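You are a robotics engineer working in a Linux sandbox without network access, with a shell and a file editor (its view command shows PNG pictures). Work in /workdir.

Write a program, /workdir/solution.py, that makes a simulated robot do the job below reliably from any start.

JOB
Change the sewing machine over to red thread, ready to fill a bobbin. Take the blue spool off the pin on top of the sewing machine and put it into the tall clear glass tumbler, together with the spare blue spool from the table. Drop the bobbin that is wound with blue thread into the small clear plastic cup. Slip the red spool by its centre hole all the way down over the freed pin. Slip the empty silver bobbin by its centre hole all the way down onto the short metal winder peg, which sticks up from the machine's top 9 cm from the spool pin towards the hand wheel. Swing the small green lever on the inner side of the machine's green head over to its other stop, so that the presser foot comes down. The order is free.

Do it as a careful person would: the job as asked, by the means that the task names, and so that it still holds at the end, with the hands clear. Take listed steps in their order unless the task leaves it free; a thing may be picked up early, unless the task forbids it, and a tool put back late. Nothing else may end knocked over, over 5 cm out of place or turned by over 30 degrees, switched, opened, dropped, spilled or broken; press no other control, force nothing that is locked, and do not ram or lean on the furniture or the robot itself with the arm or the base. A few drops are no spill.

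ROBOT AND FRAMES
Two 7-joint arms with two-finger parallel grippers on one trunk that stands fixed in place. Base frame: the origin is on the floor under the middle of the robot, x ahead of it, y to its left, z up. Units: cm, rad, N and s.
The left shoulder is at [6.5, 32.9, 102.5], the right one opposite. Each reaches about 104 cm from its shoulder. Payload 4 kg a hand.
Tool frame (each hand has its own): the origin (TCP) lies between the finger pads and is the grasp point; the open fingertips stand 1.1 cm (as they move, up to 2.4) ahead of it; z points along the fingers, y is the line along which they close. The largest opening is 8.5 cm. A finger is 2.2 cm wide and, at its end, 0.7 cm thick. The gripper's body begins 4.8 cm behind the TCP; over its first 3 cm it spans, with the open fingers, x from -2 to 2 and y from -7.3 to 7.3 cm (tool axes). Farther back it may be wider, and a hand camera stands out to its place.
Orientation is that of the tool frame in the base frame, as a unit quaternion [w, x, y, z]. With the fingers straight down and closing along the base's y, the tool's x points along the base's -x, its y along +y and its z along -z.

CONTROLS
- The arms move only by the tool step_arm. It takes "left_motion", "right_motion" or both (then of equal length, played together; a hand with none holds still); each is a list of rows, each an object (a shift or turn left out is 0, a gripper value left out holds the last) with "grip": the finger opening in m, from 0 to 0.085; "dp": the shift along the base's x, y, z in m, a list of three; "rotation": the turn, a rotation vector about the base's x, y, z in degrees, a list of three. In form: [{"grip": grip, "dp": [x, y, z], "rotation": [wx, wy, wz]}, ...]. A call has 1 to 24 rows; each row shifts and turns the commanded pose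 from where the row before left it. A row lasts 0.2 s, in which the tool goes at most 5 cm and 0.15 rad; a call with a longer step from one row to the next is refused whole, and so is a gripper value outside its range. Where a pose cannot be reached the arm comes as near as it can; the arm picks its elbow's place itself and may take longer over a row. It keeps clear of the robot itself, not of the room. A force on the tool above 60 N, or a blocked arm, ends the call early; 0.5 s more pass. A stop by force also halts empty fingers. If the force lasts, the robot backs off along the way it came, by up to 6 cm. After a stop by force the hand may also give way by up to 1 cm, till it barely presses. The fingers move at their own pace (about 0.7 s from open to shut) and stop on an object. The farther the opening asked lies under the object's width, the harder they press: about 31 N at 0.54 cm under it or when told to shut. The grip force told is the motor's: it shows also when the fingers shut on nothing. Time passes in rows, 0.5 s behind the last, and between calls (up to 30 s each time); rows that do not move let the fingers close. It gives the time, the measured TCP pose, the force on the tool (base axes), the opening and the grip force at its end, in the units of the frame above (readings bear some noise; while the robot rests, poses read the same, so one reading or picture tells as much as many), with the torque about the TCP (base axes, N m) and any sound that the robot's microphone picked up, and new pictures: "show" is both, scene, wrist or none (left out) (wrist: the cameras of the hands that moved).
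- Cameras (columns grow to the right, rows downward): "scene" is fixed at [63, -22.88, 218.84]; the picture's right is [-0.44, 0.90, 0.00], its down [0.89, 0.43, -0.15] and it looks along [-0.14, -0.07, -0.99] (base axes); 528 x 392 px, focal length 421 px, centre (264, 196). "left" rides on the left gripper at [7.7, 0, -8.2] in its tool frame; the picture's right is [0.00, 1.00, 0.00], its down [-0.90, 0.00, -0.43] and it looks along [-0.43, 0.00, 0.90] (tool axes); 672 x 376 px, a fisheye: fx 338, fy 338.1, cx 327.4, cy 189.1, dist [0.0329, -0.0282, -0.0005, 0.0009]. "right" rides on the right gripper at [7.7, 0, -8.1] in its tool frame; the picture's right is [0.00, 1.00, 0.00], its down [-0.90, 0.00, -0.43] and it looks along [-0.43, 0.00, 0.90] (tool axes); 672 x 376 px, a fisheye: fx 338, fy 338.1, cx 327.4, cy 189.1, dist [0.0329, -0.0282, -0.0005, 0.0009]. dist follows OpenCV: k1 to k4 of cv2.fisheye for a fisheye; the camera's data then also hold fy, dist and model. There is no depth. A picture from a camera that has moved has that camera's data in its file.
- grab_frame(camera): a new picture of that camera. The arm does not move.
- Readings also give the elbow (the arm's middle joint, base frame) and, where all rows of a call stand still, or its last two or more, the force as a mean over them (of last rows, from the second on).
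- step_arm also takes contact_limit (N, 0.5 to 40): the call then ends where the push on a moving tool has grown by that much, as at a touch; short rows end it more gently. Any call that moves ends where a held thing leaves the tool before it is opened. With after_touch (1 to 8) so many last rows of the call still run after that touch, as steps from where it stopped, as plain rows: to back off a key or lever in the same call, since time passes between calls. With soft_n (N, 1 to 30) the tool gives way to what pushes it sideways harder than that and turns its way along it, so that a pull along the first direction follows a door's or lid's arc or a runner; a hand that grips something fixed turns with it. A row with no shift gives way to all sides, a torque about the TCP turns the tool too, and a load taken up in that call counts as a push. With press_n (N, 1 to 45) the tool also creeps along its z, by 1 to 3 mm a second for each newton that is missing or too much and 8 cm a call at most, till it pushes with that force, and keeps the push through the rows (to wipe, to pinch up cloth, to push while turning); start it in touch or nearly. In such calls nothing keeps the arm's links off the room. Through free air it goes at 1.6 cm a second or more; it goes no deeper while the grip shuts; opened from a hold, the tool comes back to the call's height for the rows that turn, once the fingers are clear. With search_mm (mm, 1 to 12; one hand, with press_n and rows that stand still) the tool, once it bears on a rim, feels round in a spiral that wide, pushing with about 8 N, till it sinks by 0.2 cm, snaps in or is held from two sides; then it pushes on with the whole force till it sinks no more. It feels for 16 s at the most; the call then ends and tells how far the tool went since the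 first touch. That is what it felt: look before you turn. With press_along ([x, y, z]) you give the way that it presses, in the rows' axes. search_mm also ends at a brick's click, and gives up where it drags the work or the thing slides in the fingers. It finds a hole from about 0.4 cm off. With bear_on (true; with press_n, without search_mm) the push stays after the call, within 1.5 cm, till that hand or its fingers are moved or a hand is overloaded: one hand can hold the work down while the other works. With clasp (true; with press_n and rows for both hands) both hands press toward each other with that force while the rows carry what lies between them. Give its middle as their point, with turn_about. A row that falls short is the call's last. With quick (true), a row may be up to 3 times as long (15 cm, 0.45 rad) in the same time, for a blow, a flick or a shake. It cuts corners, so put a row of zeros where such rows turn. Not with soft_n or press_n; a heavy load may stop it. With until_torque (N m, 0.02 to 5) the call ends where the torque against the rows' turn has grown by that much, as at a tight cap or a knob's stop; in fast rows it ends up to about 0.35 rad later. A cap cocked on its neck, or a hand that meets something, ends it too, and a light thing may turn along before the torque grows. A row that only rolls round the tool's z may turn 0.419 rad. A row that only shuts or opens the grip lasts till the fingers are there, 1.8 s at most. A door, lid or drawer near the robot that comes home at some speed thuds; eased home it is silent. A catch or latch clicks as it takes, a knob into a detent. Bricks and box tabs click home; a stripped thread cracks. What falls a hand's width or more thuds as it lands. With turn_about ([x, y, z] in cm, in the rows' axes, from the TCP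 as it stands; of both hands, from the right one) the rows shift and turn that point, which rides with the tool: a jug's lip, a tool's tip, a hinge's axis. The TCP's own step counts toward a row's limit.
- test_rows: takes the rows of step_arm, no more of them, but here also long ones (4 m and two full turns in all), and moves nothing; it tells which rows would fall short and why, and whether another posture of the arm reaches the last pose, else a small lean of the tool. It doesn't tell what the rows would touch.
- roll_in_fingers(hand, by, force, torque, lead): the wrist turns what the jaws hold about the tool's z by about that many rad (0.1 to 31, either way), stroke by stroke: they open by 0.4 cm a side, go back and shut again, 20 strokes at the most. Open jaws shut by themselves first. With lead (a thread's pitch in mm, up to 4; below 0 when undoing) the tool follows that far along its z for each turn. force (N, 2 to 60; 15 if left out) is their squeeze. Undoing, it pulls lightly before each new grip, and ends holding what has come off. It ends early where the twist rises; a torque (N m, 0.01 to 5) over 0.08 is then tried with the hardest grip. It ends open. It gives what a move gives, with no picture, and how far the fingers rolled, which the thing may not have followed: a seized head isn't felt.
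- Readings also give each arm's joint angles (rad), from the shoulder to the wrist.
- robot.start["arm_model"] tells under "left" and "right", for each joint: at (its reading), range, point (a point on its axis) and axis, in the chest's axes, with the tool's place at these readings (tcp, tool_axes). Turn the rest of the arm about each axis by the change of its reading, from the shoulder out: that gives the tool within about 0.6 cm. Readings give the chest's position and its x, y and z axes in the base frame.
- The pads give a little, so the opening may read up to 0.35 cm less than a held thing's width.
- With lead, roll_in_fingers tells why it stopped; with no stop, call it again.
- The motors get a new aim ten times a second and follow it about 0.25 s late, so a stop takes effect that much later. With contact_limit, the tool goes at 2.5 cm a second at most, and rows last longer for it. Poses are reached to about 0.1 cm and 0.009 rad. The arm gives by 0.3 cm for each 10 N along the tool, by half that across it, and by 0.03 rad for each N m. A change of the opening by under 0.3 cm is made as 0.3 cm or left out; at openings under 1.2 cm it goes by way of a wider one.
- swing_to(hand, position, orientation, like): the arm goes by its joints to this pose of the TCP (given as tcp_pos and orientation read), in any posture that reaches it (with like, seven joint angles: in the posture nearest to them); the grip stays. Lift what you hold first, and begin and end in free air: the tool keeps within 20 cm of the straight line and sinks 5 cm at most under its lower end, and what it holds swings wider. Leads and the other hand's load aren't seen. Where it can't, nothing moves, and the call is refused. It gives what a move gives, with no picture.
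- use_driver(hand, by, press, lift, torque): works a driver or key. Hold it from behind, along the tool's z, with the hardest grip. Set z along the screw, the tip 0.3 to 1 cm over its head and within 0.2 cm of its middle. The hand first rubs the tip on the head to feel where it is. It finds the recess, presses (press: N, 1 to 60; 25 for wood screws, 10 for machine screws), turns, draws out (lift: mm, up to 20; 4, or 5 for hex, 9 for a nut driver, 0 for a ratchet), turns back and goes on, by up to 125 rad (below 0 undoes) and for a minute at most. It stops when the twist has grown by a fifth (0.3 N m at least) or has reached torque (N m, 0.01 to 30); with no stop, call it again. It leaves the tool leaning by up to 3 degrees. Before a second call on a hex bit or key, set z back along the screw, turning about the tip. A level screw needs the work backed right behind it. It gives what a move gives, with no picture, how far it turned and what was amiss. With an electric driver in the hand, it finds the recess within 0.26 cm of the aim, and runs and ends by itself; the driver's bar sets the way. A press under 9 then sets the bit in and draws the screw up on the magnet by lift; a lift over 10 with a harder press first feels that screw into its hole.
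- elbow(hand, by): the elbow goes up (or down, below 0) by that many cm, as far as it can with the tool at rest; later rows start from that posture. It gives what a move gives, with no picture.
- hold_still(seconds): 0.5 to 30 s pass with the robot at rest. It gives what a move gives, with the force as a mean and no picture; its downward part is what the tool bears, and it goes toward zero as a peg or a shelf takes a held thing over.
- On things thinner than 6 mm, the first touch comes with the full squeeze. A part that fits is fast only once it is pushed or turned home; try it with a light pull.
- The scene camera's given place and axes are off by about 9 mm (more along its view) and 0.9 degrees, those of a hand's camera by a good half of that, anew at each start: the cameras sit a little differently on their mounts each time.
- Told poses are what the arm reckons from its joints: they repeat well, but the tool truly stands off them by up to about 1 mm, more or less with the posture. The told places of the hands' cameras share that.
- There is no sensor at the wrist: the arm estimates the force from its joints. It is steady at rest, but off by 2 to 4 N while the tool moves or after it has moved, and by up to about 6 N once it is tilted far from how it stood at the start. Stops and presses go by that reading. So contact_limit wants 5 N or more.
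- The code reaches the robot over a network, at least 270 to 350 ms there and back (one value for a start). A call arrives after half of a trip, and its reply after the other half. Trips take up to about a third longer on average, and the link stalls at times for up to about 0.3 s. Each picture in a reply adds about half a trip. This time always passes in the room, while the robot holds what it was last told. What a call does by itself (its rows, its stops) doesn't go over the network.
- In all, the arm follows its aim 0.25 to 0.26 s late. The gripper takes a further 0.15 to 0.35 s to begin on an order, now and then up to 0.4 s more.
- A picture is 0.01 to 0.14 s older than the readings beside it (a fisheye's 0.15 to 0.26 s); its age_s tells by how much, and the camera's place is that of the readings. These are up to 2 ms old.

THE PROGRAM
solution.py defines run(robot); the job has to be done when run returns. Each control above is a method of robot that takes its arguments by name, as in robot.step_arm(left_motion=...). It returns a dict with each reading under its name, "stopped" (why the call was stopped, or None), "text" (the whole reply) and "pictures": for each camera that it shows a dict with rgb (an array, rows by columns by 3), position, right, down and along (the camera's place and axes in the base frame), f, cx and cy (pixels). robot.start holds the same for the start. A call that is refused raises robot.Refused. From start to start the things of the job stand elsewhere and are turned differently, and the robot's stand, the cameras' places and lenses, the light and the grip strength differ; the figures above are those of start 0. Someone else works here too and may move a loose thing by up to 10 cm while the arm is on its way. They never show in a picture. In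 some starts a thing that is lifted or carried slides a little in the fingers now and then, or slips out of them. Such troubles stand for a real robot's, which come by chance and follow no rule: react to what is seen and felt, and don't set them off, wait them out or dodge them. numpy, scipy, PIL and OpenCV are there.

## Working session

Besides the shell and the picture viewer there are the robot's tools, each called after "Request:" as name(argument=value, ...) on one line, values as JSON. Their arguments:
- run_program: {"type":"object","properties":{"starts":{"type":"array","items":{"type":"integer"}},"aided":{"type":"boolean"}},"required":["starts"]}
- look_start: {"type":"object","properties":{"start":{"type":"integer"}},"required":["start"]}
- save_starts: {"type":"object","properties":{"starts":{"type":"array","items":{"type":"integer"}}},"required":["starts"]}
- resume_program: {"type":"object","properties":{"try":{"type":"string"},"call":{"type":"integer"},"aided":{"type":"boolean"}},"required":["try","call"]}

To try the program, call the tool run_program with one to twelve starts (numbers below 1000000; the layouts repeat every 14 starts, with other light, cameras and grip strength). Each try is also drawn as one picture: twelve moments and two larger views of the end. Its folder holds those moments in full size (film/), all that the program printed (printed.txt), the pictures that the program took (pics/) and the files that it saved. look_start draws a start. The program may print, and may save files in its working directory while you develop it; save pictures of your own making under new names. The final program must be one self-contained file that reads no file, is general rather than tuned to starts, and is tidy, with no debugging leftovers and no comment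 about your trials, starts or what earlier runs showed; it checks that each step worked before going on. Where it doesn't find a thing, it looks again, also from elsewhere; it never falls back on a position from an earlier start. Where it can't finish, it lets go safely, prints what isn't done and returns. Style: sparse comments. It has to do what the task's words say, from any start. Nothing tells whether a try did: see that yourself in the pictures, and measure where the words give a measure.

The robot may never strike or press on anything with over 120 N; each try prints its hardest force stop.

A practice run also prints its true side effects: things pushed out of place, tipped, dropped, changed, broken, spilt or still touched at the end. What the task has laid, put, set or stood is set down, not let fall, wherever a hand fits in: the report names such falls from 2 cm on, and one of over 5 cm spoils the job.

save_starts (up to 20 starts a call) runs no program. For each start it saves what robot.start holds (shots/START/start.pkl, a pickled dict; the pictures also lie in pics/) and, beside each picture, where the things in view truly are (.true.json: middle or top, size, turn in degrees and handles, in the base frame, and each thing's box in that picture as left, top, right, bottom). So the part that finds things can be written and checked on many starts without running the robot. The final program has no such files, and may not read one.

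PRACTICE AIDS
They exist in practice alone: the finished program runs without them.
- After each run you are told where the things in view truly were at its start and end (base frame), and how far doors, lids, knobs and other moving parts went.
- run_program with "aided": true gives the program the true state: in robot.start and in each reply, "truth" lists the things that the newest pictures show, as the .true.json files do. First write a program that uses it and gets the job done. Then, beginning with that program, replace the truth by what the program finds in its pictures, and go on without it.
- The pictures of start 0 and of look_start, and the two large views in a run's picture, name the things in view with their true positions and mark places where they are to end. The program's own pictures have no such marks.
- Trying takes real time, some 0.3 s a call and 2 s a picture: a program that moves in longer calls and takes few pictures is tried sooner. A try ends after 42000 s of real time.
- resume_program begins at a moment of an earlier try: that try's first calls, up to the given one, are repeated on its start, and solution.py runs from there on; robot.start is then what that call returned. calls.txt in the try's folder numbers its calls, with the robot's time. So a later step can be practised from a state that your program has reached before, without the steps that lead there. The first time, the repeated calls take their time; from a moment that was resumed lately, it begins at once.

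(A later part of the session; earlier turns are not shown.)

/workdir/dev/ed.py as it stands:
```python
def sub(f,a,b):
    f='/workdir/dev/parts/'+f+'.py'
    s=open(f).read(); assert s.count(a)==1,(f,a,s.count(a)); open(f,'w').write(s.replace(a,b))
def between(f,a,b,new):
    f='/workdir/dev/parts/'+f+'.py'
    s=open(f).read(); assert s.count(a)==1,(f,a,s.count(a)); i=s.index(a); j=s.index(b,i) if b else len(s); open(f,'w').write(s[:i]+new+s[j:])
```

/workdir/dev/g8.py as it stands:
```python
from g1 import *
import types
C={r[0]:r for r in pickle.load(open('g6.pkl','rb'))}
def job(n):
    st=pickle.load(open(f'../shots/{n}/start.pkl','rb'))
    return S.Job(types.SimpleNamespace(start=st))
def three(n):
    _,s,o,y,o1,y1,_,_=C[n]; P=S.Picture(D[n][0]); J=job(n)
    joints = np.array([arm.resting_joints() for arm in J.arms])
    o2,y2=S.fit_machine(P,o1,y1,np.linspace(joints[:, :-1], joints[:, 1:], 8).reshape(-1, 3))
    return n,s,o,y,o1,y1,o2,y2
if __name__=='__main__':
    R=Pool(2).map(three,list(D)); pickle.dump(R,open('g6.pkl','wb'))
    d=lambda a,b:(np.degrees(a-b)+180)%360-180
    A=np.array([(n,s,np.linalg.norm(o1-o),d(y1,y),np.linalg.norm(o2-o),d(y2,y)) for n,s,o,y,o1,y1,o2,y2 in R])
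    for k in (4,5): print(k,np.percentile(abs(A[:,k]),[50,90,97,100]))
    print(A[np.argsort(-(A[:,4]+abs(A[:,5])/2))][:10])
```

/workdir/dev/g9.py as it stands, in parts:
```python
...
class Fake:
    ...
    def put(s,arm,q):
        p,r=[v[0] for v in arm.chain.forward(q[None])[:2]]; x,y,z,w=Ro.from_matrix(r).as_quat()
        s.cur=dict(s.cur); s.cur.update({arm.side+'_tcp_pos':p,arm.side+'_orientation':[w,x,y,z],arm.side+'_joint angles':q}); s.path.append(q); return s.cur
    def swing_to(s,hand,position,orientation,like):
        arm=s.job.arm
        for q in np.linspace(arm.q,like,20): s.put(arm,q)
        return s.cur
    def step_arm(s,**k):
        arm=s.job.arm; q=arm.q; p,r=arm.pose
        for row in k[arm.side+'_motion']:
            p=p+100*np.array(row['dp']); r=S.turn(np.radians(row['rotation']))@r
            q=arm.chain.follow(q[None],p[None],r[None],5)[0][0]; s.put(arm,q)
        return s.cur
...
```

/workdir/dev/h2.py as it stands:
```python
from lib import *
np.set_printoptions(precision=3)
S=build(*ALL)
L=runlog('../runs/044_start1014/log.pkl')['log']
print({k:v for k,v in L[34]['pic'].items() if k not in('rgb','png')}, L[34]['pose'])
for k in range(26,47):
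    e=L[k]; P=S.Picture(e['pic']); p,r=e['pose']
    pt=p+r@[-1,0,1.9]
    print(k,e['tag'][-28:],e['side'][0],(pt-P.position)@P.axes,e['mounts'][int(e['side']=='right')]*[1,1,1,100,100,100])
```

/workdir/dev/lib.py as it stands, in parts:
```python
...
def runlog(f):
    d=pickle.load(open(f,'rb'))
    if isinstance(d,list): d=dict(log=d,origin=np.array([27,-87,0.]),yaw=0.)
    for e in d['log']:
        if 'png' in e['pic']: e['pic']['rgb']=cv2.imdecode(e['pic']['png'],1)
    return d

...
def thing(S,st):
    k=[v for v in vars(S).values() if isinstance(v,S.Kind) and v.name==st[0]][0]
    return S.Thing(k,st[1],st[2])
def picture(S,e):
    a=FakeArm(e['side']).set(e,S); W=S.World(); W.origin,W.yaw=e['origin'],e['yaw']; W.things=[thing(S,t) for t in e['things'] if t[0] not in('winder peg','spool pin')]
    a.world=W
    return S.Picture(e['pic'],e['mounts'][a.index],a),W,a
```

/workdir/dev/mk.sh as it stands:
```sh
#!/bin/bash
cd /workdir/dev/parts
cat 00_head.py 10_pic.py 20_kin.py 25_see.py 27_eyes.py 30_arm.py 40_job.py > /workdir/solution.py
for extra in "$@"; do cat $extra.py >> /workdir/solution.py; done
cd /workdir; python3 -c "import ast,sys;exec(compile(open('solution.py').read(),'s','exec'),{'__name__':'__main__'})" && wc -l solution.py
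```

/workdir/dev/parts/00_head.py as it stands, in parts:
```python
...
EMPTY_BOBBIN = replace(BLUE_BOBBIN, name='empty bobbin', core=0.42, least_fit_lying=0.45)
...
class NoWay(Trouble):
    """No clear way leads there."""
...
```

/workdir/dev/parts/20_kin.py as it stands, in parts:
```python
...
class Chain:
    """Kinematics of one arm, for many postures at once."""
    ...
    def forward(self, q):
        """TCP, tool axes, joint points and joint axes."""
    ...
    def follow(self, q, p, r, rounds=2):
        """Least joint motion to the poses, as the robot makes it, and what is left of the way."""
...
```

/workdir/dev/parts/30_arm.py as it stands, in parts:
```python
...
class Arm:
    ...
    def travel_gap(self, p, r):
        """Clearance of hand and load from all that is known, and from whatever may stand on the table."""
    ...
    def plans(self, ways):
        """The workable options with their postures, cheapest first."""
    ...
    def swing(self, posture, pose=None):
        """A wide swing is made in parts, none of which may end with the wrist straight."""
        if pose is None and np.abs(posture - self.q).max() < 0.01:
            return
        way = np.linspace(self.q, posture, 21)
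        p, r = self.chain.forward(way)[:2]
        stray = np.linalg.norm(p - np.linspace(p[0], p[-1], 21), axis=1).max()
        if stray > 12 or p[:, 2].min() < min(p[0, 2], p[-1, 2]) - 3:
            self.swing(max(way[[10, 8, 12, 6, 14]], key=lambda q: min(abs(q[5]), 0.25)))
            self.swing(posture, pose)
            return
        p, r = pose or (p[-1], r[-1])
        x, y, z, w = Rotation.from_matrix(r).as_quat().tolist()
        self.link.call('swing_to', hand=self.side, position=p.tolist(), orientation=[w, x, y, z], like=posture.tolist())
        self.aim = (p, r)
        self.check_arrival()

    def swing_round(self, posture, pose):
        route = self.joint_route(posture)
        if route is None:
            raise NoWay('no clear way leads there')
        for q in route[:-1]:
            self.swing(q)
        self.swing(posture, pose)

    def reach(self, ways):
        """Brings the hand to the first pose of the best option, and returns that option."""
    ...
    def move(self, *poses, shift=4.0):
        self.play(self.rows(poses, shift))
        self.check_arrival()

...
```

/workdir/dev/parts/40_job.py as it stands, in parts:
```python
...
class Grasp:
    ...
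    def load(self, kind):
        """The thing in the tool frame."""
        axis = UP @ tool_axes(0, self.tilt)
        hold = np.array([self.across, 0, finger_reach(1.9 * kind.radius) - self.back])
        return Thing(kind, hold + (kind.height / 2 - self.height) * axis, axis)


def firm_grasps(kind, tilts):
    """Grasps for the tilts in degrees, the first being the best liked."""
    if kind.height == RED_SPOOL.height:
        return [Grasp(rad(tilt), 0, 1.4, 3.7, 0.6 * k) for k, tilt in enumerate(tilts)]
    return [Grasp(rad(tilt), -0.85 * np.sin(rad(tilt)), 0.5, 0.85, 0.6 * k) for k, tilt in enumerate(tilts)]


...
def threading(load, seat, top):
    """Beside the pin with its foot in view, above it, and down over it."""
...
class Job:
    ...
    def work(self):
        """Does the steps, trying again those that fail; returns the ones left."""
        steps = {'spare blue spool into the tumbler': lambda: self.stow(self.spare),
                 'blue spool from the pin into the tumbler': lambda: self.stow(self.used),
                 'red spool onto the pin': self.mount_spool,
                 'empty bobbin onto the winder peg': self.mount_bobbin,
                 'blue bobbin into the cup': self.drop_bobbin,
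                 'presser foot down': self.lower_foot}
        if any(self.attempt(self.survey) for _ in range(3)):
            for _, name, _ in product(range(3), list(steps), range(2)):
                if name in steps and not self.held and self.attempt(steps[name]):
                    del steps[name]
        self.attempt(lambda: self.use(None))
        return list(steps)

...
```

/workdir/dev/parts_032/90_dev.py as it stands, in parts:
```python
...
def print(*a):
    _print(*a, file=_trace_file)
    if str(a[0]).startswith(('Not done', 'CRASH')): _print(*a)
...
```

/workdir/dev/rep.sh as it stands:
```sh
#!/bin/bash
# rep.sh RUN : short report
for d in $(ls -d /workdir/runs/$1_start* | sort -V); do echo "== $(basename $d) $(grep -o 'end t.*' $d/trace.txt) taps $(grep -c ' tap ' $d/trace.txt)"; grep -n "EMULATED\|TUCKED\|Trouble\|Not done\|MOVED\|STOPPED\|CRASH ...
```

```bash
cd /workdir/dev; ./rep.sh 045; grep -n "tap \|find_hole\|load\[" ../runs/045_start1014/trace.txt | tail -40 | cut -c1-150; sed -i 's/044_start/045_start/; /^print({/d' h2.py; python3 h2.py | cut -c1-70
```

```text
== 045_start1014 end t 587.5 taps 7
69:   STOPPED stopped in row 9 (left hand): the held thing left the tool; the commanded pose is now the measured one t 193.1
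70:Trouble: the red spool left the fingers
72:lose red spool t 193.1
76:shift_aside red spool   t 200.0
136:   REFUSED it found no way there; nothing moved
137:   REFUSED it found no way there; nothing moved
138:   REFUSED it found no way there; nothing moved
139:   REFUSED it found no way there; nothing moved
140:   REFUSED it found no way there; nothing moved
141:   REFUSED it found no way there; nothing moved
142:   REFUSED it found no way there; nothing moved
143:   REFUSED it found no way there; nothing moved
144:Trouble: no clear way leads there
162:   REFUSED it found no way there; nothing moved
23:    load[11] [-1.33 -0.06  3.76] pitch 20.0 change [-0.   -0.06  0.  ] 0.0 op 2.91
25:    load[12] [-1.34 -0.06  3.76] pitch 20.0 change [-0.01 -0.01 -0.  ] -0.0 op 2.91
28:    load[13] [-1.24 -0.09  3.79] pitch 20.0 change [ 0.1  -0.03  0.04] -0.0 op 2.91
31:    load[14] [-1.28 -0.05  3.78] pitch 20.0 change [-0.04  0.04 -0.01] -0.0 op 2.91
44:    load[18] [-0.76 -0.04  3.3 ] pitch 44.0 change [-0.02 -0.04 -0.02] -0.0 op 2.89
46:    load[19] [-0.67 -0.06  3.39] pitch 44.0 change [ 0.09 -0.01  0.09] 0.0 op 2.76
49:    load[20] [-0.67 -0.06  3.39] pitch 44.0 change [0. 0. 0.] 0.0 op 2.76
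52:    load[21] [-0.68 -0.08  3.37] pitch 44.0 change [-0.02 -0.02 -0.02] 0.0 op 2.76
68:    load[25] [-0.87 -0.08  1.81] pitch 45.0 change [-0.02 -0.08 -0.02] 0.0 op 2.73
83:    load[29] [-1.28 -0.08  2.34] pitch 68.0 change [ 0.01 -0.08  0.04] 0.0 op 3.07
86:    load[30] [-1.3  -0.04  2.3 ] pitch 68.0 change [-0.01  0.04 -0.04] 0.0 op 3.07
88:    load[31] [-1.29 -0.02  2.32] pitch 68.0 change [0.01 0.02 0.02] 0.0 op 3.07
98:    load[34] [-0.84 -0.03  1.84] pitch 45.0 change [ 0.01 -0.03  0.01] 0.0 op 3.07
100:    load[35] [-0.84 -0.06  1.83] pitch 45.0 change [-0.01 -0.03 -0.01] 0.0 op 3.07
102:    load[36] [-0.89 -0.04  1.79] pitch 45.0 change [-0.04  0.02 -0.04] 0.0 op 3.04
104:find_hole [ -0.04   0.48 117.89]  t 277.8
105:      tap [ 0.23 -0.05  0.74] [ 0.5 -1.  -0.1]
107:      tap [ 0.03 -0.   -0.35] [ 2.1 -2.1 -1.3]
122:    load[37] [-0.91 -0.03  1.77] pitch 45.0 change [-0.02  0.01 -0.02] 0.0 op 3.04
135:    load[41] [-0.71  0.02  2.21] pitch 45.0 change [0.09 0.02 0.09] 0.0 op 2.03
148:    load[42] [-0.71  0.02  2.21] pitch 45.0 change [-0.  0.  0.] 0.0 op 2.03
150:    load[43] [-0.7  -0.01  2.23] pitch 45.0 change [ 0.01 -0.03  0.01] -0.0 op 2.03
161:    load[46] [-0.8   0.03  2.12] pitch 45.0 change [-0.    0.03 -0.  ] 0.0 op 1.79
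174:    load[47] [-0.8   0.    2.13] pitch 45.0 change [ 0.   -0.02  0.  ] 0.0 op 1.79
176:    load[48] [-0.82  0.05  2.1 ] pitch 45.0 change [-0.03  0.04 -0.03] -0.0 op 1.79
187:    load[51] [-0.5   0.03  2.17] pitch 25.0 change [-0.03  0.03 -0.01] 0.0 op 2.08
189:    load[52] [-0.52  0.01  2.16] pitch 25.0 change [-0.01 -0.03 -0.01] 0.0 op 2.08
191:    load[53] [-0.49  0.01  2.17] pitch 25.0 change [0.02 0.01 0.01] 0.0 op 2.08
194:    load[54] [-0.49 -0.01  2.17] pitch 25.0 change [ 0.   -0.02 -0.  ] 0.0 op 2.08
211:    load[59] [-0.74 -0.02  2.18] pitch 45.0 change [ 0.05 -0.02  0.05] 0.0 op 1.85
213:    load[60] [-0.75 -0.02  2.17] pitch 45.0 change [-0.01 -0.   -0.01] 0.0 op 1.85
215:    load[61] [-0.74 -0.02  2.18] pitch 45.0 change [0.01 0.   0.01] 0.0 op 1.85
217:find_hole [ -8.28   2.77 113.89]  t 528.7
218:      tap [ 0.19 -0.02  0.74] [ 0.  -0.6  0.6]
220:      tap [ 0.01  0.01 -0.04] [ 1.  -1.   2.9]
221:      tap [-0.06  0.01 -0.03] [ 0.1 -0.7  2. ]
222:      tap [-0.01 -0.06 -0.02] [-0.1 -2.3  4.8]
223:      tap [-0.02  0.05 -0.16] [ 0.7 -0.6  3.4]
227:    load[62] [-0.74 -0.04  2.18] pitch 45.0 change [-0.   -0.02 -0.  ] -0.0 op 1.85
235:    load[63] [-0.75  0.01  2.17] pitch 45.0 change [-0.01  0.05 -0.01] 0.0 op 1.79
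26 locate.search.view l [-0.13   3.674 12.895] [-0.533 -0.395  0.868 -
27 shift_aside.pick.approach l [-0.098  3.669 12.882] [-0.533 -0.393  
28 shift_aside.pick.approach l [-0.104  3.657 12.921] [-0.542 -0.412  
29 fetch.shift_aside.pick l [-0.12   3.681 12.916] [-0.534 -0.407  0.8
30 hift_aside.set_down.approach l [-0.163  3.676 12.88 ] [-0.534 -0.40
31 hift_aside.set_down.approach l [-0.17   3.688 12.882] [-0.52  -0.41
32 fetch.pick.approach l [-0.15   3.676 12.876] [-0.519 -0.433  0.854 
33 fetch.pick.approach l [-0.128  3.667 12.91 ] [-0.519 -0.427  0.852 
34 thread.fetch.pick l [-0.169  3.695 12.9  ] [-0.526 -0.428  0.845 -0
35 mount_spool.thread.approach l [-0.147  3.663 12.889] [-0.526 -0.428
36 mount_spool.thread.approach l [-0.17   3.691 12.869] [-0.525 -0.429
37 run.mount_spool.thread l [-0.158  3.681 12.918] [-0.52  -0.429  0.8
38 thread.verify.view l [-0.17   3.668 12.878] [-0.52  -0.429  0.848 -
39 fetch.pick.approach l [-0.187  3.616 12.861] [-0.52  -0.428  0.848 
40 fetch.pick.approach l [-0.18   3.623 12.891] [-0.483 -0.4    0.863 
41 thread.fetch.pick l [-0.175  3.653 12.891] [-0.481 -0.39   0.856 -0
42 recover.set_down.approach l [-0.18   3.653 12.912] [-0.481 -0.39   
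43 recover.set_down.approach l [-0.159  3.666 12.897] [-0.494 -0.396  
44 fetch.pick.approach l [-0.205  3.653 12.901] [-0.494 -0.396  0.859 
45 fetch.pick.approach l [-0.21   3.645 12.914] [-0.496 -0.396  0.858 
46 thread.fetch.pick l [-0.186  3.644 12.894] [-0.496 -0.397  0.858 -0
```

```bash
cd /workdir/dev; sed -n 124,216p ../runs/045_start1014/trace.txt | grep -v "load\[" | cut -c1-170 | uniq -c; grep -n "swing" ../runs/045_start1014/calls.txt | sed -n 1,60p | cut -c1-260 | tail -42 | head -24
```

```text
      1     reach left az -105 q [-0.16  0.28 -0.06  1.61 -0.99  0.37  1.15] cpu0.1
      1   [38] t320 thread.verify.view l cpu0.4: winder_peg yaw 44.8
      1     is_seated True cpu0.0
      1     verify True cpu0.5
      1 mount_bobbin t 319.8
      1     choose ([('l', 45), ('l', 56)], ('left', 45)) cpu0.4
      1 pick empty bobbin left tilt45 t 319.8
      1     reach left az -35 q [ 0.54  0.52 -0.02  1.83 -2.15 -1.02  0.98] cpu0.6
      1   [39] t336 fetch.pick.approach l cpu0.4: tumbler empty_bobbin yaw 44.8
      1   [40] t340 fetch.pick.approach l cpu0.4: tumbler empty_bobbin yaw 44.8
      1     feel False left [ 0.   -0.06  0.03] cpu0.0
      8    REFUSED it found no way there; nothing moved
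      1 Trouble: no clear way leads there
      1 recover t 354.1
      1 set_down [-4. 30. 80.] t 357.6
      1     reach left az -60 q [ 0.5   0.45 -0.12  2.03 -1.84 -0.78  0.98] cpu0.2
      1   [42] t362 recover.set_down.approach l cpu0.3: tumbler blue_bobbin yaw 44.8
      1   [43] t366 recover.set_down.approach l cpu0.5:  yaw 44.8
      1     creep True left [ 0.02 -0.    1.04] lag [0.02 0.   0.36] F [3.3 0.  6.5] cpu0.0
      1     let_go (array([56.97, 23.29, 80.04]), 3.17) cpu0.0
      1 mount_bobbin t 378.7
      1     choose ([('l', 45), ('l', 56)], ('left', 45)) cpu0.3
      1 pick empty bobbin left tilt45 t 378.7
      1     reach left az -60 q [ 0.61  0.39 -0.16  2.08 -1.91 -0.87  0.93] cpu0.3
      1   [44] t383 fetch.pick.approach l cpu0.4: tumbler empty_bobbin yaw 44.8
      1   [45] t388 fetch.pick.approach l cpu0.5: empty_bobbin yaw 44.8
      1     feel False left [ 0.02 -0.03  0.04] cpu0.0
      8    REFUSED it found no way there; nothing moved
      1 Trouble: no clear way leads there
      1 recover t 402.0
      1 set_down [-4. 30. 80.] t 405.2
      1     reach left az -60 q [ 0.52  0.44 -0.09  2.02 -1.85 -0.77  0.99] cpu0.2
      1   [47] t409 recover.set_down.approach l cpu0.3: tumbler blue_bobbin yaw 44.8
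      1   [48] t413 recover.set_down.approach l cpu0.6:  yaw 44.8
      1     creep True left [ 0.04 -0.04  1.01] lag [ 0.04 -0.04  0.34] F [0.9 1.3 4.3] cpu0.0
      1     let_go (array([56.98, 23.26, 80.01]), 3.12) cpu0.0
      1 drop_bobbin t 426.4
      1     choose ([('l', 25), ('l', 35), ('l', 10)], ('left', 25)) cpu0.5
      1 pick blue bobbin left tilt25 t 426.4
      1     reach left az -105 q [-0.7   0.73 -0.02  1.2  -0.41  0.99  1.14] cpu1.2
      1   [49] t442 fetch.pick.approach l cpu0.4: cup blue_bobbin yaw 44.8
      1   [50] t446 fetch.pick.approach l cpu0.4: cup blue_bobbin yaw 44.9
      1     feel False left [ 0.02 -0.01 -0.02] cpu0.0
      1     reach left az -105 q [-0.68  0.89 -0.01  0.88 -0.38  1.13  1.06] cpu0.1
      1   [52] t458 run.drop_bobbin.approach l cpu0.4: cup yaw 45.0
      1   [53] t462 run.drop_bobbin.approach l cpu0.4: cup yaw 0.2
      1     feel False left [-0.02  0.01  0.02] cpu0.0
      1   [54] t468 run.drop_bobbin.check_unmoved l cpu0.4: cup yaw 0.2
      1     let_go (array([73.17, 67.91, 84.79]), 2.47) cpu0.0
      1     reach left az -105 q [-0.95  0.78 -0.23  1.26 -0.58  0.85  1.41] cpu0.1
      1   [55] t476 drop_bobbin.verify.view l cpu0.4: cup yaw 44.9
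      1     verify True cpu0.5
      1 lower_foot t 476.5
      1     reach left az -90 q [-0.45  0.31 -0.34  1.87 -0.91  0.06  1.06] cpu0.3
      1     feel False left [-0.05  0.01  0.11] cpu0.0
      1     creep True left [-0.06  0.01  2.59] lag [-0.06  0.01  0.48] F [-2.9 -1.4  5.3] cpu0.0
      1 mount_bobbin t 499.1
      1     choose ([('l', 45), ('l', 56)], ('left', 45)) cpu0.2
      1 pick empty bobbin left tilt45 t 499.1
      1     reach left az -135 q [-1.07  0.56 -1.03  2.15 -0.68  0.28  1.64] cpu0.5
      1   [57] t505 fetch.pick.approach l cpu0.3: empty_bobbin yaw 44.9
      1   [58] t510 fetch.pick.approach l cpu0.3: empty_bobbin yaw 44.9
      1     feel False left [-0.01  0.02 -0.  ] cpu0.0
      1     reach left az -120 q [-0.14  0.66 -0.37  0.91 -0.11  0.88  0.48] cpu0.1
      1   [60] t523 mount_bobbin.thread.approach l cpu0.4: winder_peg yaw 44.9
      1   [61] t527 mount_bobbin.thread.approach l cpu0.3:  yaw 44.9
13:13 23.9 s swing_to
14:14 26.2 s swing_to
15:15 28.5 s swing_to
16:16 30.8 s swing_to
76:76 129.1 s swing_to
77:77 136.4 s swing_to
78:78 138.1 s swing_to
196:196 323.7 s swing_to
197:197 327.3 s swing_to
198:198 331.0 s swing_to
199:199 332.6 s swing_to
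211:211 351.1 s swing_to
212:212 354.1 s swing_to
241:241 399.1 s swing_to
242:242 402.0 s swing_to
259:259 430.1 s swing_to
260:260 434.7 s swing_to
261:261 438.1 s swing_to
262:262 439.7 s swing_to
350:350 580.5 s swing_to
351:351 583.1 s swing_to
352:352 587.5 s swing_to
```

```bash
cd /workdir/dev; ls ../runs/045_start1014; cat > h3.py <<'EOF'
from g9 import *
L=runlog('../runs/045_start1014/log.pkl')['log']; e=L[41]
F=Fake(pickle.load(open('../shots/6/start.pkl','rb'))); J=F.job=S.Job(F); W=J.world; arm=J.arm=J.arms[0]
P,W0,a=picture(S,e); W.origin,W.yaw,W.things=W0.origin,W0.yaw,W0.things; arm.load=a.load
q=np.array([[0.54,0.52,-0.02,1.83,-2.15,-1.02,0.98]]); p,r=e['pose']; p=p+11.5*S.UP
q=arm.chain.follow(q,p[None],r[None],10)[0][0]; J.link.last=F.put(arm,q); arm.aim=arm.pose
old=F.swing_to
def sw(hand,position,orientation,like):
    way=np.linspace(arm.q,like,21); pp=arm.chain.forward(way)[0]
    print('swing',arm.q,'->',np.array(like),pp[0],pp[-1],'sink',min(pp[0,2],pp[-1,2])-pp[:,2].min()); return old(hand,position,orientation,like)
F.swing_to=sw
peg=[thing(S,t) for t in e['things'] if t[0]=='winder peg'][0]
ways=S.threading(arm.load,peg,S.PEG_TOP)
for pl in arm.plans(ways)[:10]: print(pl.posture,round(pl.cost,2))
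arm.reach(ways)
EOF
python3 h3.py
```

```text
calls.txt
film
film.png
log.pkl
pics
printed.txt
solution.py
trace.txt
[ 0.19  0.64  0.37  0.92 -0.74  1.    0.78] 5.1
[ 0.02  0.63 -0.    0.91 -0.44  0.92  0.64] 5.1
[ 0.12  0.8   0.64  0.66 -1.13  1.36  1.05] 5.11
[ 0.03  0.78  0.32  0.65 -0.87  1.28  0.99] 5.11
[ 0.2   0.85  0.94  0.66 -1.37  1.45  1.08] 5.15
[ 0.33  0.68  0.72  0.93 -1.01  1.1   0.87] 5.15
[-0.07  0.78 -0.    0.64 -0.6   1.21  0.92] 5.16
[ 0.25  0.91  1.22  0.67 -1.61  1.54  1.08] 5.2
[ 0.43  0.75  1.04  0.94 -1.25  1.22  0.93] 5.22
[ 0.28  0.98  1.48  0.67 -1.85  1.64  1.06] 5.26
swing [ 0.44  0.54  0.02  1.82 -2.1  -0.92  1.03] -> [ 0.46  0.29 -0.04  1.85 -2.22 -1.11  1.21] [58.6  32.85 94.21] [ 52.6   32.93 104.21] sink 0.0
swing [ 0.46  0.29 -0.04  1.85 -2.22 -1.11  1.21] -> [ 0.3   0.41  0.23  1.25 -1.29  0.28  0.89] [ 52.6   32.93 104.21] [ 82.38  15.25 133.06] sink 0.0
swing [ 0.3   0.41  0.23  1.25 -1.29  0.28  0.89] -> [ 0.2   0.5   0.41  0.84 -0.67  1.2   0.67] [ 82.38  15.25 133.06] [ 75.29  21.67 125.39] sink 0.0
swing [ 0.2   0.5   0.41  0.84 -0.67  1.2   0.67] -> [ 0.19  0.64  0.37  0.92 -0.74  1.    0.78] [ 75.29  21.67 125.39] [ 81.21  20.65 115.39] sink 0.0
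```

```bash
cd /workdir/dev; sed -n 205,216p ../runs/045_start1014/calls.txt; cat > parts/t_sw.py <<'EOF'


def run(robot):
    import pickle
    np.set_printoptions(precision=2, suppress=True, linewidth=200)
    st = pickle.load(open('/workdir/shots/6/start.pkl', 'rb')) if 'arm_model' not in robot.start else robot.start
    chain = Chain(st['arm_model']['left'], np.array(st['chest position']))
    q0 = np.array(robot.start['left_joint angles']); print(q0)
    def go(q):
        p, r = [v[0] for v in chain.forward(q[None])[:2]]
        x, y, z, w = Rotation.from_matrix(r).as_quat().tolist()
        try:
            a = robot.swing_to(hand='left', position=p.tolist(), orientation=[w, x, y, z], like=q.tolist())
            return 'ok', p, round(float(np.abs(np.array(a['left_joint angles']) - q).max()), 2)
        except robot.Refused as e:
            return 'REFUSED', p
    q1 = np.array([0.2, 0.5, 0.41, 0.84, -0.67, 1.2, 0.67])
    for s in (1, 0.9, 0.8, 0.7, 0.6, 0.5, 0.4, 0.3, 0.2):
        q = q0 + s * (q1 - q0); a = go(q); print(s, q, a)
        if a[0] == 'ok': print('   back', go(q0)[0])
EOF
./mk.sh t_sw
```

```text
205 340.1 s grab_frame
206 342.9 s step_arm
207 344.3 s step_arm
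208 345.6 s hold_still
209 346.0 s grab_frame
210 348.8 s step_arm
211 351.1 s swing_to
212 354.1 s swing_to
213 357.6 s step_arm
214 360.5 s step_arm
215 361.8 s hold_still
216 362.1 s grab_frame
1879 solution.py
```

Request:
resume_program(try="045_start1014", call=211)

```text
start 1014: the program ran to its end; ended at 371 s after 12 calls; force stops 0; side effects: empty bobbin is still touched; empty bobbin does not stay where it was left; picture: runs/046_start1014/film.png
truly, at the start (base frame, cm): thread spool middle [87.0, 27.0, 111.5], turned 180.0 degrees; tumbler middle [53.0, 40.7, 84.6], turned 85.0 degrees; thread spool middle [62.7, 58.5, 82.5], turned 3.0 degrees; bobbin middle [66.8, 65.1, 80.6], turned 83.0 degrees; dosing cup middle [73.1, 67.9, 82.6], turned -119.0 degrees; thread spool middle [58.6, 26.8, 82.5], turned -163.0 degrees; bobbin middle [59.1, 33.7, 80.6], turned -144.0 degrees; bobbin winder top [85.0, 18.5, 109.4], turned -90.0 degrees; presser foot lever middle [79.1, 39.7, 97.7], turned to 50.0 degrees (shut 0.0, open 50.0); sewing machine speed dial middle [76.9, 17.5, 99.0], turned to 55.0 degrees (shut 0.0, open 110.0); sewing machine run button middle [78.1, 46.0, 98.5], slid to -0.0 (shut 0.0, open 0.3)
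truly, at the end (base frame, cm): thread spool middle [53.4, 39.3, 83.7], turned 96.0 degrees; tumbler middle [53.0, 40.7, 84.6], turned 86.0 degrees; thread spool middle [52.7, 42.3, 83.7], turned -22.0 degrees; bobbin middle [66.8, 65.1, 80.6], turned 83.0 degrees; dosing cup middle [73.1, 67.9, 82.6], turned -119.0 degrees; thread spool middle [87.0, 27.0, 111.5], turned -37.0 degrees; bobbin middle [53.2, 33.8, 102.1], turned -142.0 degrees; bobbin winder top [85.0, 18.5, 109.4], turned -90.0 degrees; presser foot lever middle [79.1, 39.7, 97.7], turned to 49.9 degrees (shut 0.0, open 50.0); sewing machine run button middle [78.1, 46.0, 98.5], slid to -0.0 (shut 0.0, open 0.3); sewing machine speed dial middle [76.9, 17.5, 99.0], turned to 55.0 degrees (shut 0.0, open 110.0); bobbin winder slider middle [82.1, 21.8, 109.8], slid to 0.0 (shut 0.0, open 2.0); bobbin cover middle [78.3, 45.5, 87.6], slid to 0.0 (shut 0.0, open 3.6); sewing machine power switch middle [76.9, 14.5, 90.5], turned to -0.0 degrees (shut 0.0, open 50.0); sewing machine middle [80.7, 36.0, 96.7], turned -90.0 degrees; sewing machine needle bar middle [82.0, 45.5, 92.7], slid to -0.0 (shut 0.0, open 1.4)
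truly, parts that move: presser foot lever turns from 0 (shut) to 50 (open) degrees: 50 at the start, 49.9 to 50 on the way, 49.9 at the end; sewing machine speed dial turns from 0 (shut) to 110 (open) degrees: 55 at the start, 55 to 55 on the way, 55 at the end; sewing machine run button slides from 0 (shut) to 3 (open) mm: -0 at the start, -0 to -0 on the way, -0 at the end; bobbin winder slider slides from 0 (shut) to 20 (open) mm: 0 at the start, 0 to 0 on the way, 0 at the end; bobbin winder spindle turns from 0 (shut) to 360 (open) degrees: 0 at the start, 0 to 0 on the way, -0 at the end; sewing machine hand wheel turns from 0 (shut) to 360 (open) degrees: -0 at the start, -0 to -0 on the way, 0 at the end; sewing machine needle bar slides from 0 (shut) to 14 (open) mm: -0 at the start, -0 to -0 on the way, -0 at the end; sewing machine power switch turns from 0 (shut) to 50 (open) degrees: -0 at the start, -0 to -0 on the way, -0 at the end
[ 0.43  0.29 -0.07  1.85 -2.21 -1.11  1.21]
1 [ 0.2   0.5   0.41  0.84 -0.67  1.2   0.67] ('REFUSED', array([ 75.21,  21.25, 125.36]))
0.9 [ 0.22  0.48  0.36  0.94 -0.82  0.97  0.72] ('REFUSED', array([ 78.  ,  16.77, 128.31]))
0.8 [ 0.25  0.46  0.31  1.04 -0.98  0.74  0.78] ('REFUSED', array([ 80.09,  14.24, 131.15]))
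0.7 [ 0.27  0.44  0.27  1.14 -1.13  0.51  0.83] ('REFUSED', array([ 81.57,  13.77, 132.97]))
0.6 [ 0.29  0.41  0.22  1.24 -1.29  0.27  0.89] ('REFUSED', array([ 82.36,  15.06, 133.03]))
0.5 [ 0.31  0.39  0.17  1.35 -1.44  0.04  0.94] ('REFUSED', array([ 82.13,  17.6 , 130.94]))
0.4 [ 0.34  0.37  0.12  1.45 -1.6  -0.19  0.99] ('ok', array([ 80.42,  20.8 , 126.75]), 0.03)
   back ok
0.3 [ 0.36  0.35  0.07  1.55 -1.75 -0.42  1.05] ('ok', array([ 76.75,  24.18, 121.01]), 0.01)
   back ok
0.2 [ 0.38  0.33  0.02  1.65 -1.9  -0.65  1.1 ] ('ok', array([ 70.82,  27.42, 114.6 ]), 0.03)
   back ok
```

```bash
cd /workdir/dev; python3 - <<'EOF'
s=open('parts/t_sw.py').read(); i=s.index('    for s in (1')
open('parts/t_sw.py','w').write(s[:i]+'''    at = 0
    for s in (0.4, 0.6, 1, 0, 0.2, 0.4, 0.6, 0.4, 1, 0.4, 0.2, 0.6, 0.2, 0.1, 0.6, 0.1, 0, 0.45, 0, 0.47, 0, None, 0.6, 0, 1):
        if s is None:
            robot.step_arm(left_motion=[{'grip': 0.05}]); print('opened'); continue
        a = go(q0 + s * (q1 - q0)); print(at, s, a[0], a[2:], chain.forward((q0 + s * (q1 - q0))[None])[1][0][2])
        if a[0] == 'ok': at = s
''')
EOF
./mk.sh t_sw
```

```text
1882 solution.py
```

Request:
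resume_program(try="045_start1014", call=211)

```text
start 1014: the program ran to its end; ended at 405 s after 25 calls; force stops 0; side effects: none; picture: runs/047_start1014/film.png
truly, at the start (base frame, cm): thread spool middle [87.0, 27.0, 111.5], turned 180.0 degrees; tumbler middle [53.0, 40.7, 84.6], turned 85.0 degrees; thread spool middle [62.7, 58.5, 82.5], turned 3.0 degrees; bobbin middle [66.8, 65.1, 80.6], turned 83.0 degrees; dosing cup middle [73.1, 67.9, 82.6], turned -119.0 degrees; thread spool middle [58.6, 26.8, 82.5], turned -163.0 degrees; bobbin middle [59.1, 33.7, 80.6], turned -144.0 degrees; bobbin winder top [85.0, 18.5, 109.4], turned -90.0 degrees; presser foot lever middle [79.1, 39.7, 97.7], turned to 50.0 degrees (shut 0.0, open 50.0); sewing machine speed dial middle [76.9, 17.5, 99.0], turned to 55.0 degrees (shut 0.0, open 110.0); sewing machine run button middle [78.1, 46.0, 98.5], slid to -0.0 (shut 0.0, open 0.3)
truly, at the end (base frame, cm): thread spool middle [53.4, 39.3, 83.7], turned 96.0 degrees; tumbler middle [53.0, 40.7, 84.6], turned 86.0 degrees; thread spool middle [52.7, 42.3, 83.7], turned -22.0 degrees; bobbin middle [66.8, 65.1, 80.6], turned 83.0 degrees; dosing cup middle [73.1, 67.9, 82.6], turned -119.0 degrees; thread spool middle [87.0, 27.0, 111.5], turned -37.0 degrees; bobbin middle [60.0, 14.6, 80.6], turned 143.0 degrees; bobbin winder top [85.0, 18.5, 109.4], turned -90.0 degrees; presser foot lever middle [79.1, 39.7, 97.7], turned to 49.9 degrees (shut 0.0, open 50.0); bobbin winder slider middle [82.1, 21.8, 109.8], slid to 0.0 (shut 0.0, open 2.0); bobbin winder spindle middle [85.0, 18.5, 109.7], turned to -0.0 degrees (shut 0.0, open 360.0); sewing machine speed dial middle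 [76.9, 17.5, 99.0], turned to 55.0 degrees (shut 0.0, open 110.0); sewing machine hand wheel middle [85.0, 9.6, 102.5], turned to 0.0 degrees (shut 0.0, open 360.0); sewing machine middle [80.7, 36.0, 96.7], turned -90.0 degrees; sewing machine power switch middle [76.9, 14.5, 90.5], turned to -0.0 degrees (shut 0.0, open 50.0); sewing machine run button middle [78.1, 46.0, 98.5], slid to -0.0 (shut 0.0, open 0.3)
truly, parts that move: presser foot lever turns from 0 (shut) to 50 (open) degrees: 50 at the start, 49.9 to 50 on the way, 49.9 at the end; sewing machine speed dial turns from 0 (shut) to 110 (open) degrees: 55 at the start, 55 to 55 on the way, 55 at the end; sewing machine run button slides from 0 (shut) to 3 (open) mm: -0 at the start, -0 to -0 on the way, -0 at the end; bobbin winder slider slides from 0 (shut) to 20 (open) mm: 0 at the start, 0 to 0 on the way, 0 at the end; bobbin cover slides from 0 (shut) to 36 (open) mm: 0 at the start, 0 to 0 on the way, 0 at the end; sewing machine power switch turns from 0 (shut) to 50 (open) degrees: -0 at the start, -0 to -0 on the way, -0 at the end; sewing machine needle bar slides from 0 (shut) to 14 (open) mm: -0 at the start, -0 to -0 on the way, -0 at the end; bobbin winder spindle turns from 0 (shut) to 360 (open) degrees: -0 at the start, -0 to -0 on the way, -0 at the end
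[ 0.43  0.29 -0.07  1.85 -2.21 -1.11  1.21]
0 0.4 ok (0.03,) [ 0.85  0.48 -0.23]
0.4 0.6 REFUSED () [ 0.93  0.34 -0.17]
0.4 1 REFUSED () [ 0.71  0.   -0.71]
0.4 0 ok (0.01,) [ 0.71  0.   -0.7 ]
0 0.2 ok (0.02,) [ 0.78  0.39 -0.49]
0.2 0.4 ok (0.03,) [ 0.85  0.48 -0.23]
0.4 0.6 REFUSED () [ 0.93  0.34 -0.17]
0.4 0.4 ok (0.03,) [ 0.85  0.48 -0.23]
0.4 1 REFUSED () [ 0.71  0.   -0.71]
0.4 0.4 ok (0.03,) [ 0.85  0.48 -0.23]
0.4 0.2 ok (0.01,) [ 0.78  0.39 -0.49]
0.2 0.6 REFUSED () [ 0.93  0.34 -0.17]
0.2 0.2 ok (0.01,) [ 0.78  0.39 -0.49]
0.2 0.1 ok (0.01,) [ 0.75  0.23 -0.62]
0.1 0.6 REFUSED () [ 0.93  0.34 -0.17]
0.1 0.1 ok (0.01,) [ 0.75  0.23 -0.62]
0.1 0 ok (0.02,) [ 0.71  0.   -0.7 ]
0 0.45 ok (0.04,) [ 0.87  0.46 -0.19]
0.45 0 ok (0.01,) [ 0.71  0.   -0.7 ]
0 0.47 REFUSED () [ 0.88  0.44 -0.18]
0 0 ok (0.01,) [ 0.71  0.   -0.7 ]
opened
0 0.6 ok (0.02,) [ 0.93  0.34 -0.17]
0.6 0 ok (0.01,) [ 0.71  0.   -0.7 ]
0 1 ok (0.03,) [ 0.71  0.   -0.71]
```

```bash
cd /workdir/dev; python3 - <<'EOF'
from ed import *
sub('30_arm','''        p, r = pose or (p[-1], r[-1])
''','''        if self.load and self.q[5] * posture[5] < 0:
            self.flip_wrist(posture)
        p, r = pose or (p[-1], r[-1])
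''')
sub('30_arm','''    def swing_round(self, posture, pose):''','''    def flip_wrist(self, posture):
        """The robot swings no load through a straight wrist, so rows do that part of the way to the posture."""
        way = np.tile(self.q + (posture - self.q) * self.q[5] / (self.q[5] - posture[5]), (3, 1))
        way[:, 5] = np.clip([self.q[5], 0, posture[5]], -0.12, 0.12)
        p, r = self.chain.forward(way)[:2]
        if self.travel_gap(p, r).min() < 0:
            raise NoWay('there is no room to flip the wrist')
        self.swing(way[0])
        self.move(*zip(p[1:], r[1:]))

    def swing_round(self, posture, pose):''')
open('parts/t_sw.py','w').write('''

def run(robot):
    import pickle
    np.set_printoptions(precision=2, suppress=True, linewidth=200)
    if 'arm_model' not in robot.start: robot.start['arm_model'] = pickle.load(open('/workdir/shots/6/start.pkl', 'rb'))['arm_model']
    J = Job(robot); arm = J.arms[0]; J.world.origin, J.world.yaw = np.array([87, 27, 0.]), np.pi / 2
    arm.load = firm_grasps(EMPTY_BOBBIN, [45])[0].load(EMPTY_BOBBIN)
    q0 = arm.q
    q1 = np.array([0.2, 0.5, 0.41, 0.84, -0.67, 1.2, 0.67])
    q2 = np.array([0.2, 0.2, 0.1, 1.3, -0.67, 1.2, 0.67]); q3 = q2 * [1, -1, 1, 1, 1, 1, 1]
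    q4 = np.array([0.6, 0.2, -0.3, 1.3, 1.5, -0.8, -1.5]); q5 = q2 * [1, 1, 1, 1, 1, 0.03, 1]
    for q in (q1, q0, q2, q3, q2, q4, q2, q5, q4, q5):
        try: arm.swing(q); print('ok', arm.q - q)
        except Trouble as t: print('trouble', t, arm.q, q)
''')
EOF
./mk.sh t_sw
```

```text
1886 solution.py
```

Request:
resume_program(try="045_start1014", call=211)

```text
start 1014: the program ran to its end; ended at 442 s after 33 calls; force stops 0; side effects: empty bobbin is still touched; picture: runs/048_start1014/film.png
truly, at the start (base frame, cm): thread spool middle [87.0, 27.0, 111.5], turned 180.0 degrees; tumbler middle [53.0, 40.7, 84.6], turned 85.0 degrees; thread spool middle [62.7, 58.5, 82.5], turned 3.0 degrees; bobbin middle [66.8, 65.1, 80.6], turned 83.0 degrees; dosing cup middle [73.1, 67.9, 82.6], turned -119.0 degrees; thread spool middle [58.6, 26.8, 82.5], turned -163.0 degrees; bobbin middle [59.1, 33.7, 80.6], turned -144.0 degrees; bobbin winder top [85.0, 18.5, 109.4], turned -90.0 degrees; presser foot lever middle [79.1, 39.7, 97.7], turned to 50.0 degrees (shut 0.0, open 50.0); sewing machine speed dial middle [76.9, 17.5, 99.0], turned to 55.0 degrees (shut 0.0, open 110.0); sewing machine run button middle [78.1, 46.0, 98.5], slid to -0.0 (shut 0.0, open 0.3)
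truly, at the end (base frame, cm): thread spool middle [53.4, 39.3, 83.7], turned 96.0 degrees; tumbler middle [53.0, 40.7, 84.6], turned 86.0 degrees; thread spool middle [52.7, 42.3, 83.7], turned -22.0 degrees; bobbin middle [66.8, 65.1, 80.6], turned 83.0 degrees; dosing cup middle [73.1, 67.9, 82.6], turned -119.0 degrees; thread spool middle [87.0, 27.0, 111.5], turned -37.0 degrees; bobbin middle [78.4, 23.8, 146.7], turned 172.0 degrees; bobbin winder top [85.0, 18.5, 109.4], turned -90.0 degrees; presser foot lever middle [79.1, 39.7, 97.7], turned to 49.9 degrees (shut 0.0, open 50.0); bobbin winder slider middle [82.1, 21.8, 109.8], slid to 0.0 (shut 0.0, open 2.0); bobbin winder spindle middle [85.0, 18.5, 109.7], turned to -0.0 degrees (shut 0.0, open 360.0)
truly, parts that move: presser foot lever turns from 0 (shut) to 50 (open) degrees: 50 at the start, 49.9 to 50 on the way, 49.9 at the end; sewing machine speed dial turns from 0 (shut) to 110 (open) degrees: 55 at the start, 55 to 55 on the way, 55 at the end; sewing machine run button slides from 0 (shut) to 3 (open) mm: -0 at the start, -0 to -0 on the way, -0 at the end; bobbin winder slider slides from 0 (shut) to 20 (open) mm: 0 at the start, 0 to 0 on the way, 0 at the end; bobbin cover slides from 0 (shut) to 36 (open) mm: 0 at the start, 0 to 0 on the way, 0 at the end; sewing machine power switch turns from 0 (shut) to 50 (open) degrees: -0 at the start, -0 to -0 on the way, -0 at the end; sewing machine needle bar slides from 0 (shut) to 14 (open) mm: -0 at the start, -0 to -0 on the way, -0 at the end; bobbin winder spindle turns from 0 (shut) to 360 (open) degrees: -0 at the start, -0 to -0 on the way, -0 at the end
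ok [ 0.02  0.    0.06  0.01 -0.04  0.01  0.02]
ok [ 0.   -0.    0.    0.   -0.    0.    0.01]
ok [ 0. -0.  0.  0. -0. -0. -0.]
ok [-0.01  0.   -0.01 -0.01  0.    0.01 -0.  ]
ok [-0.02  0.   -0.01  0.   -0.   -0.    0.01]
ok [-0.01  0.   -0.02  0.   -0.    0.01  0.01]
ok [-0.05  0.   -0.07 -0.01  0.02 -0.01 -0.02]
ok [-0.    0.   -0.01  0.01 -0.07 -0.01  0.08]
ok [-0.01  0.   -0.01  0.   -0.    0.    0.01]
ok [-0.01  0.   -0.01 -0.    0.19  0.   -0.19]
```

```bash
cd /workdir/dev; ./mk.sh; cp ../solution.py sol_048.py; cp -r parts parts_048; awk 'length>120' ../solution.py; ./mk.sh 90_dev
```

```text
1871 solution.py
1980 solution.py
```

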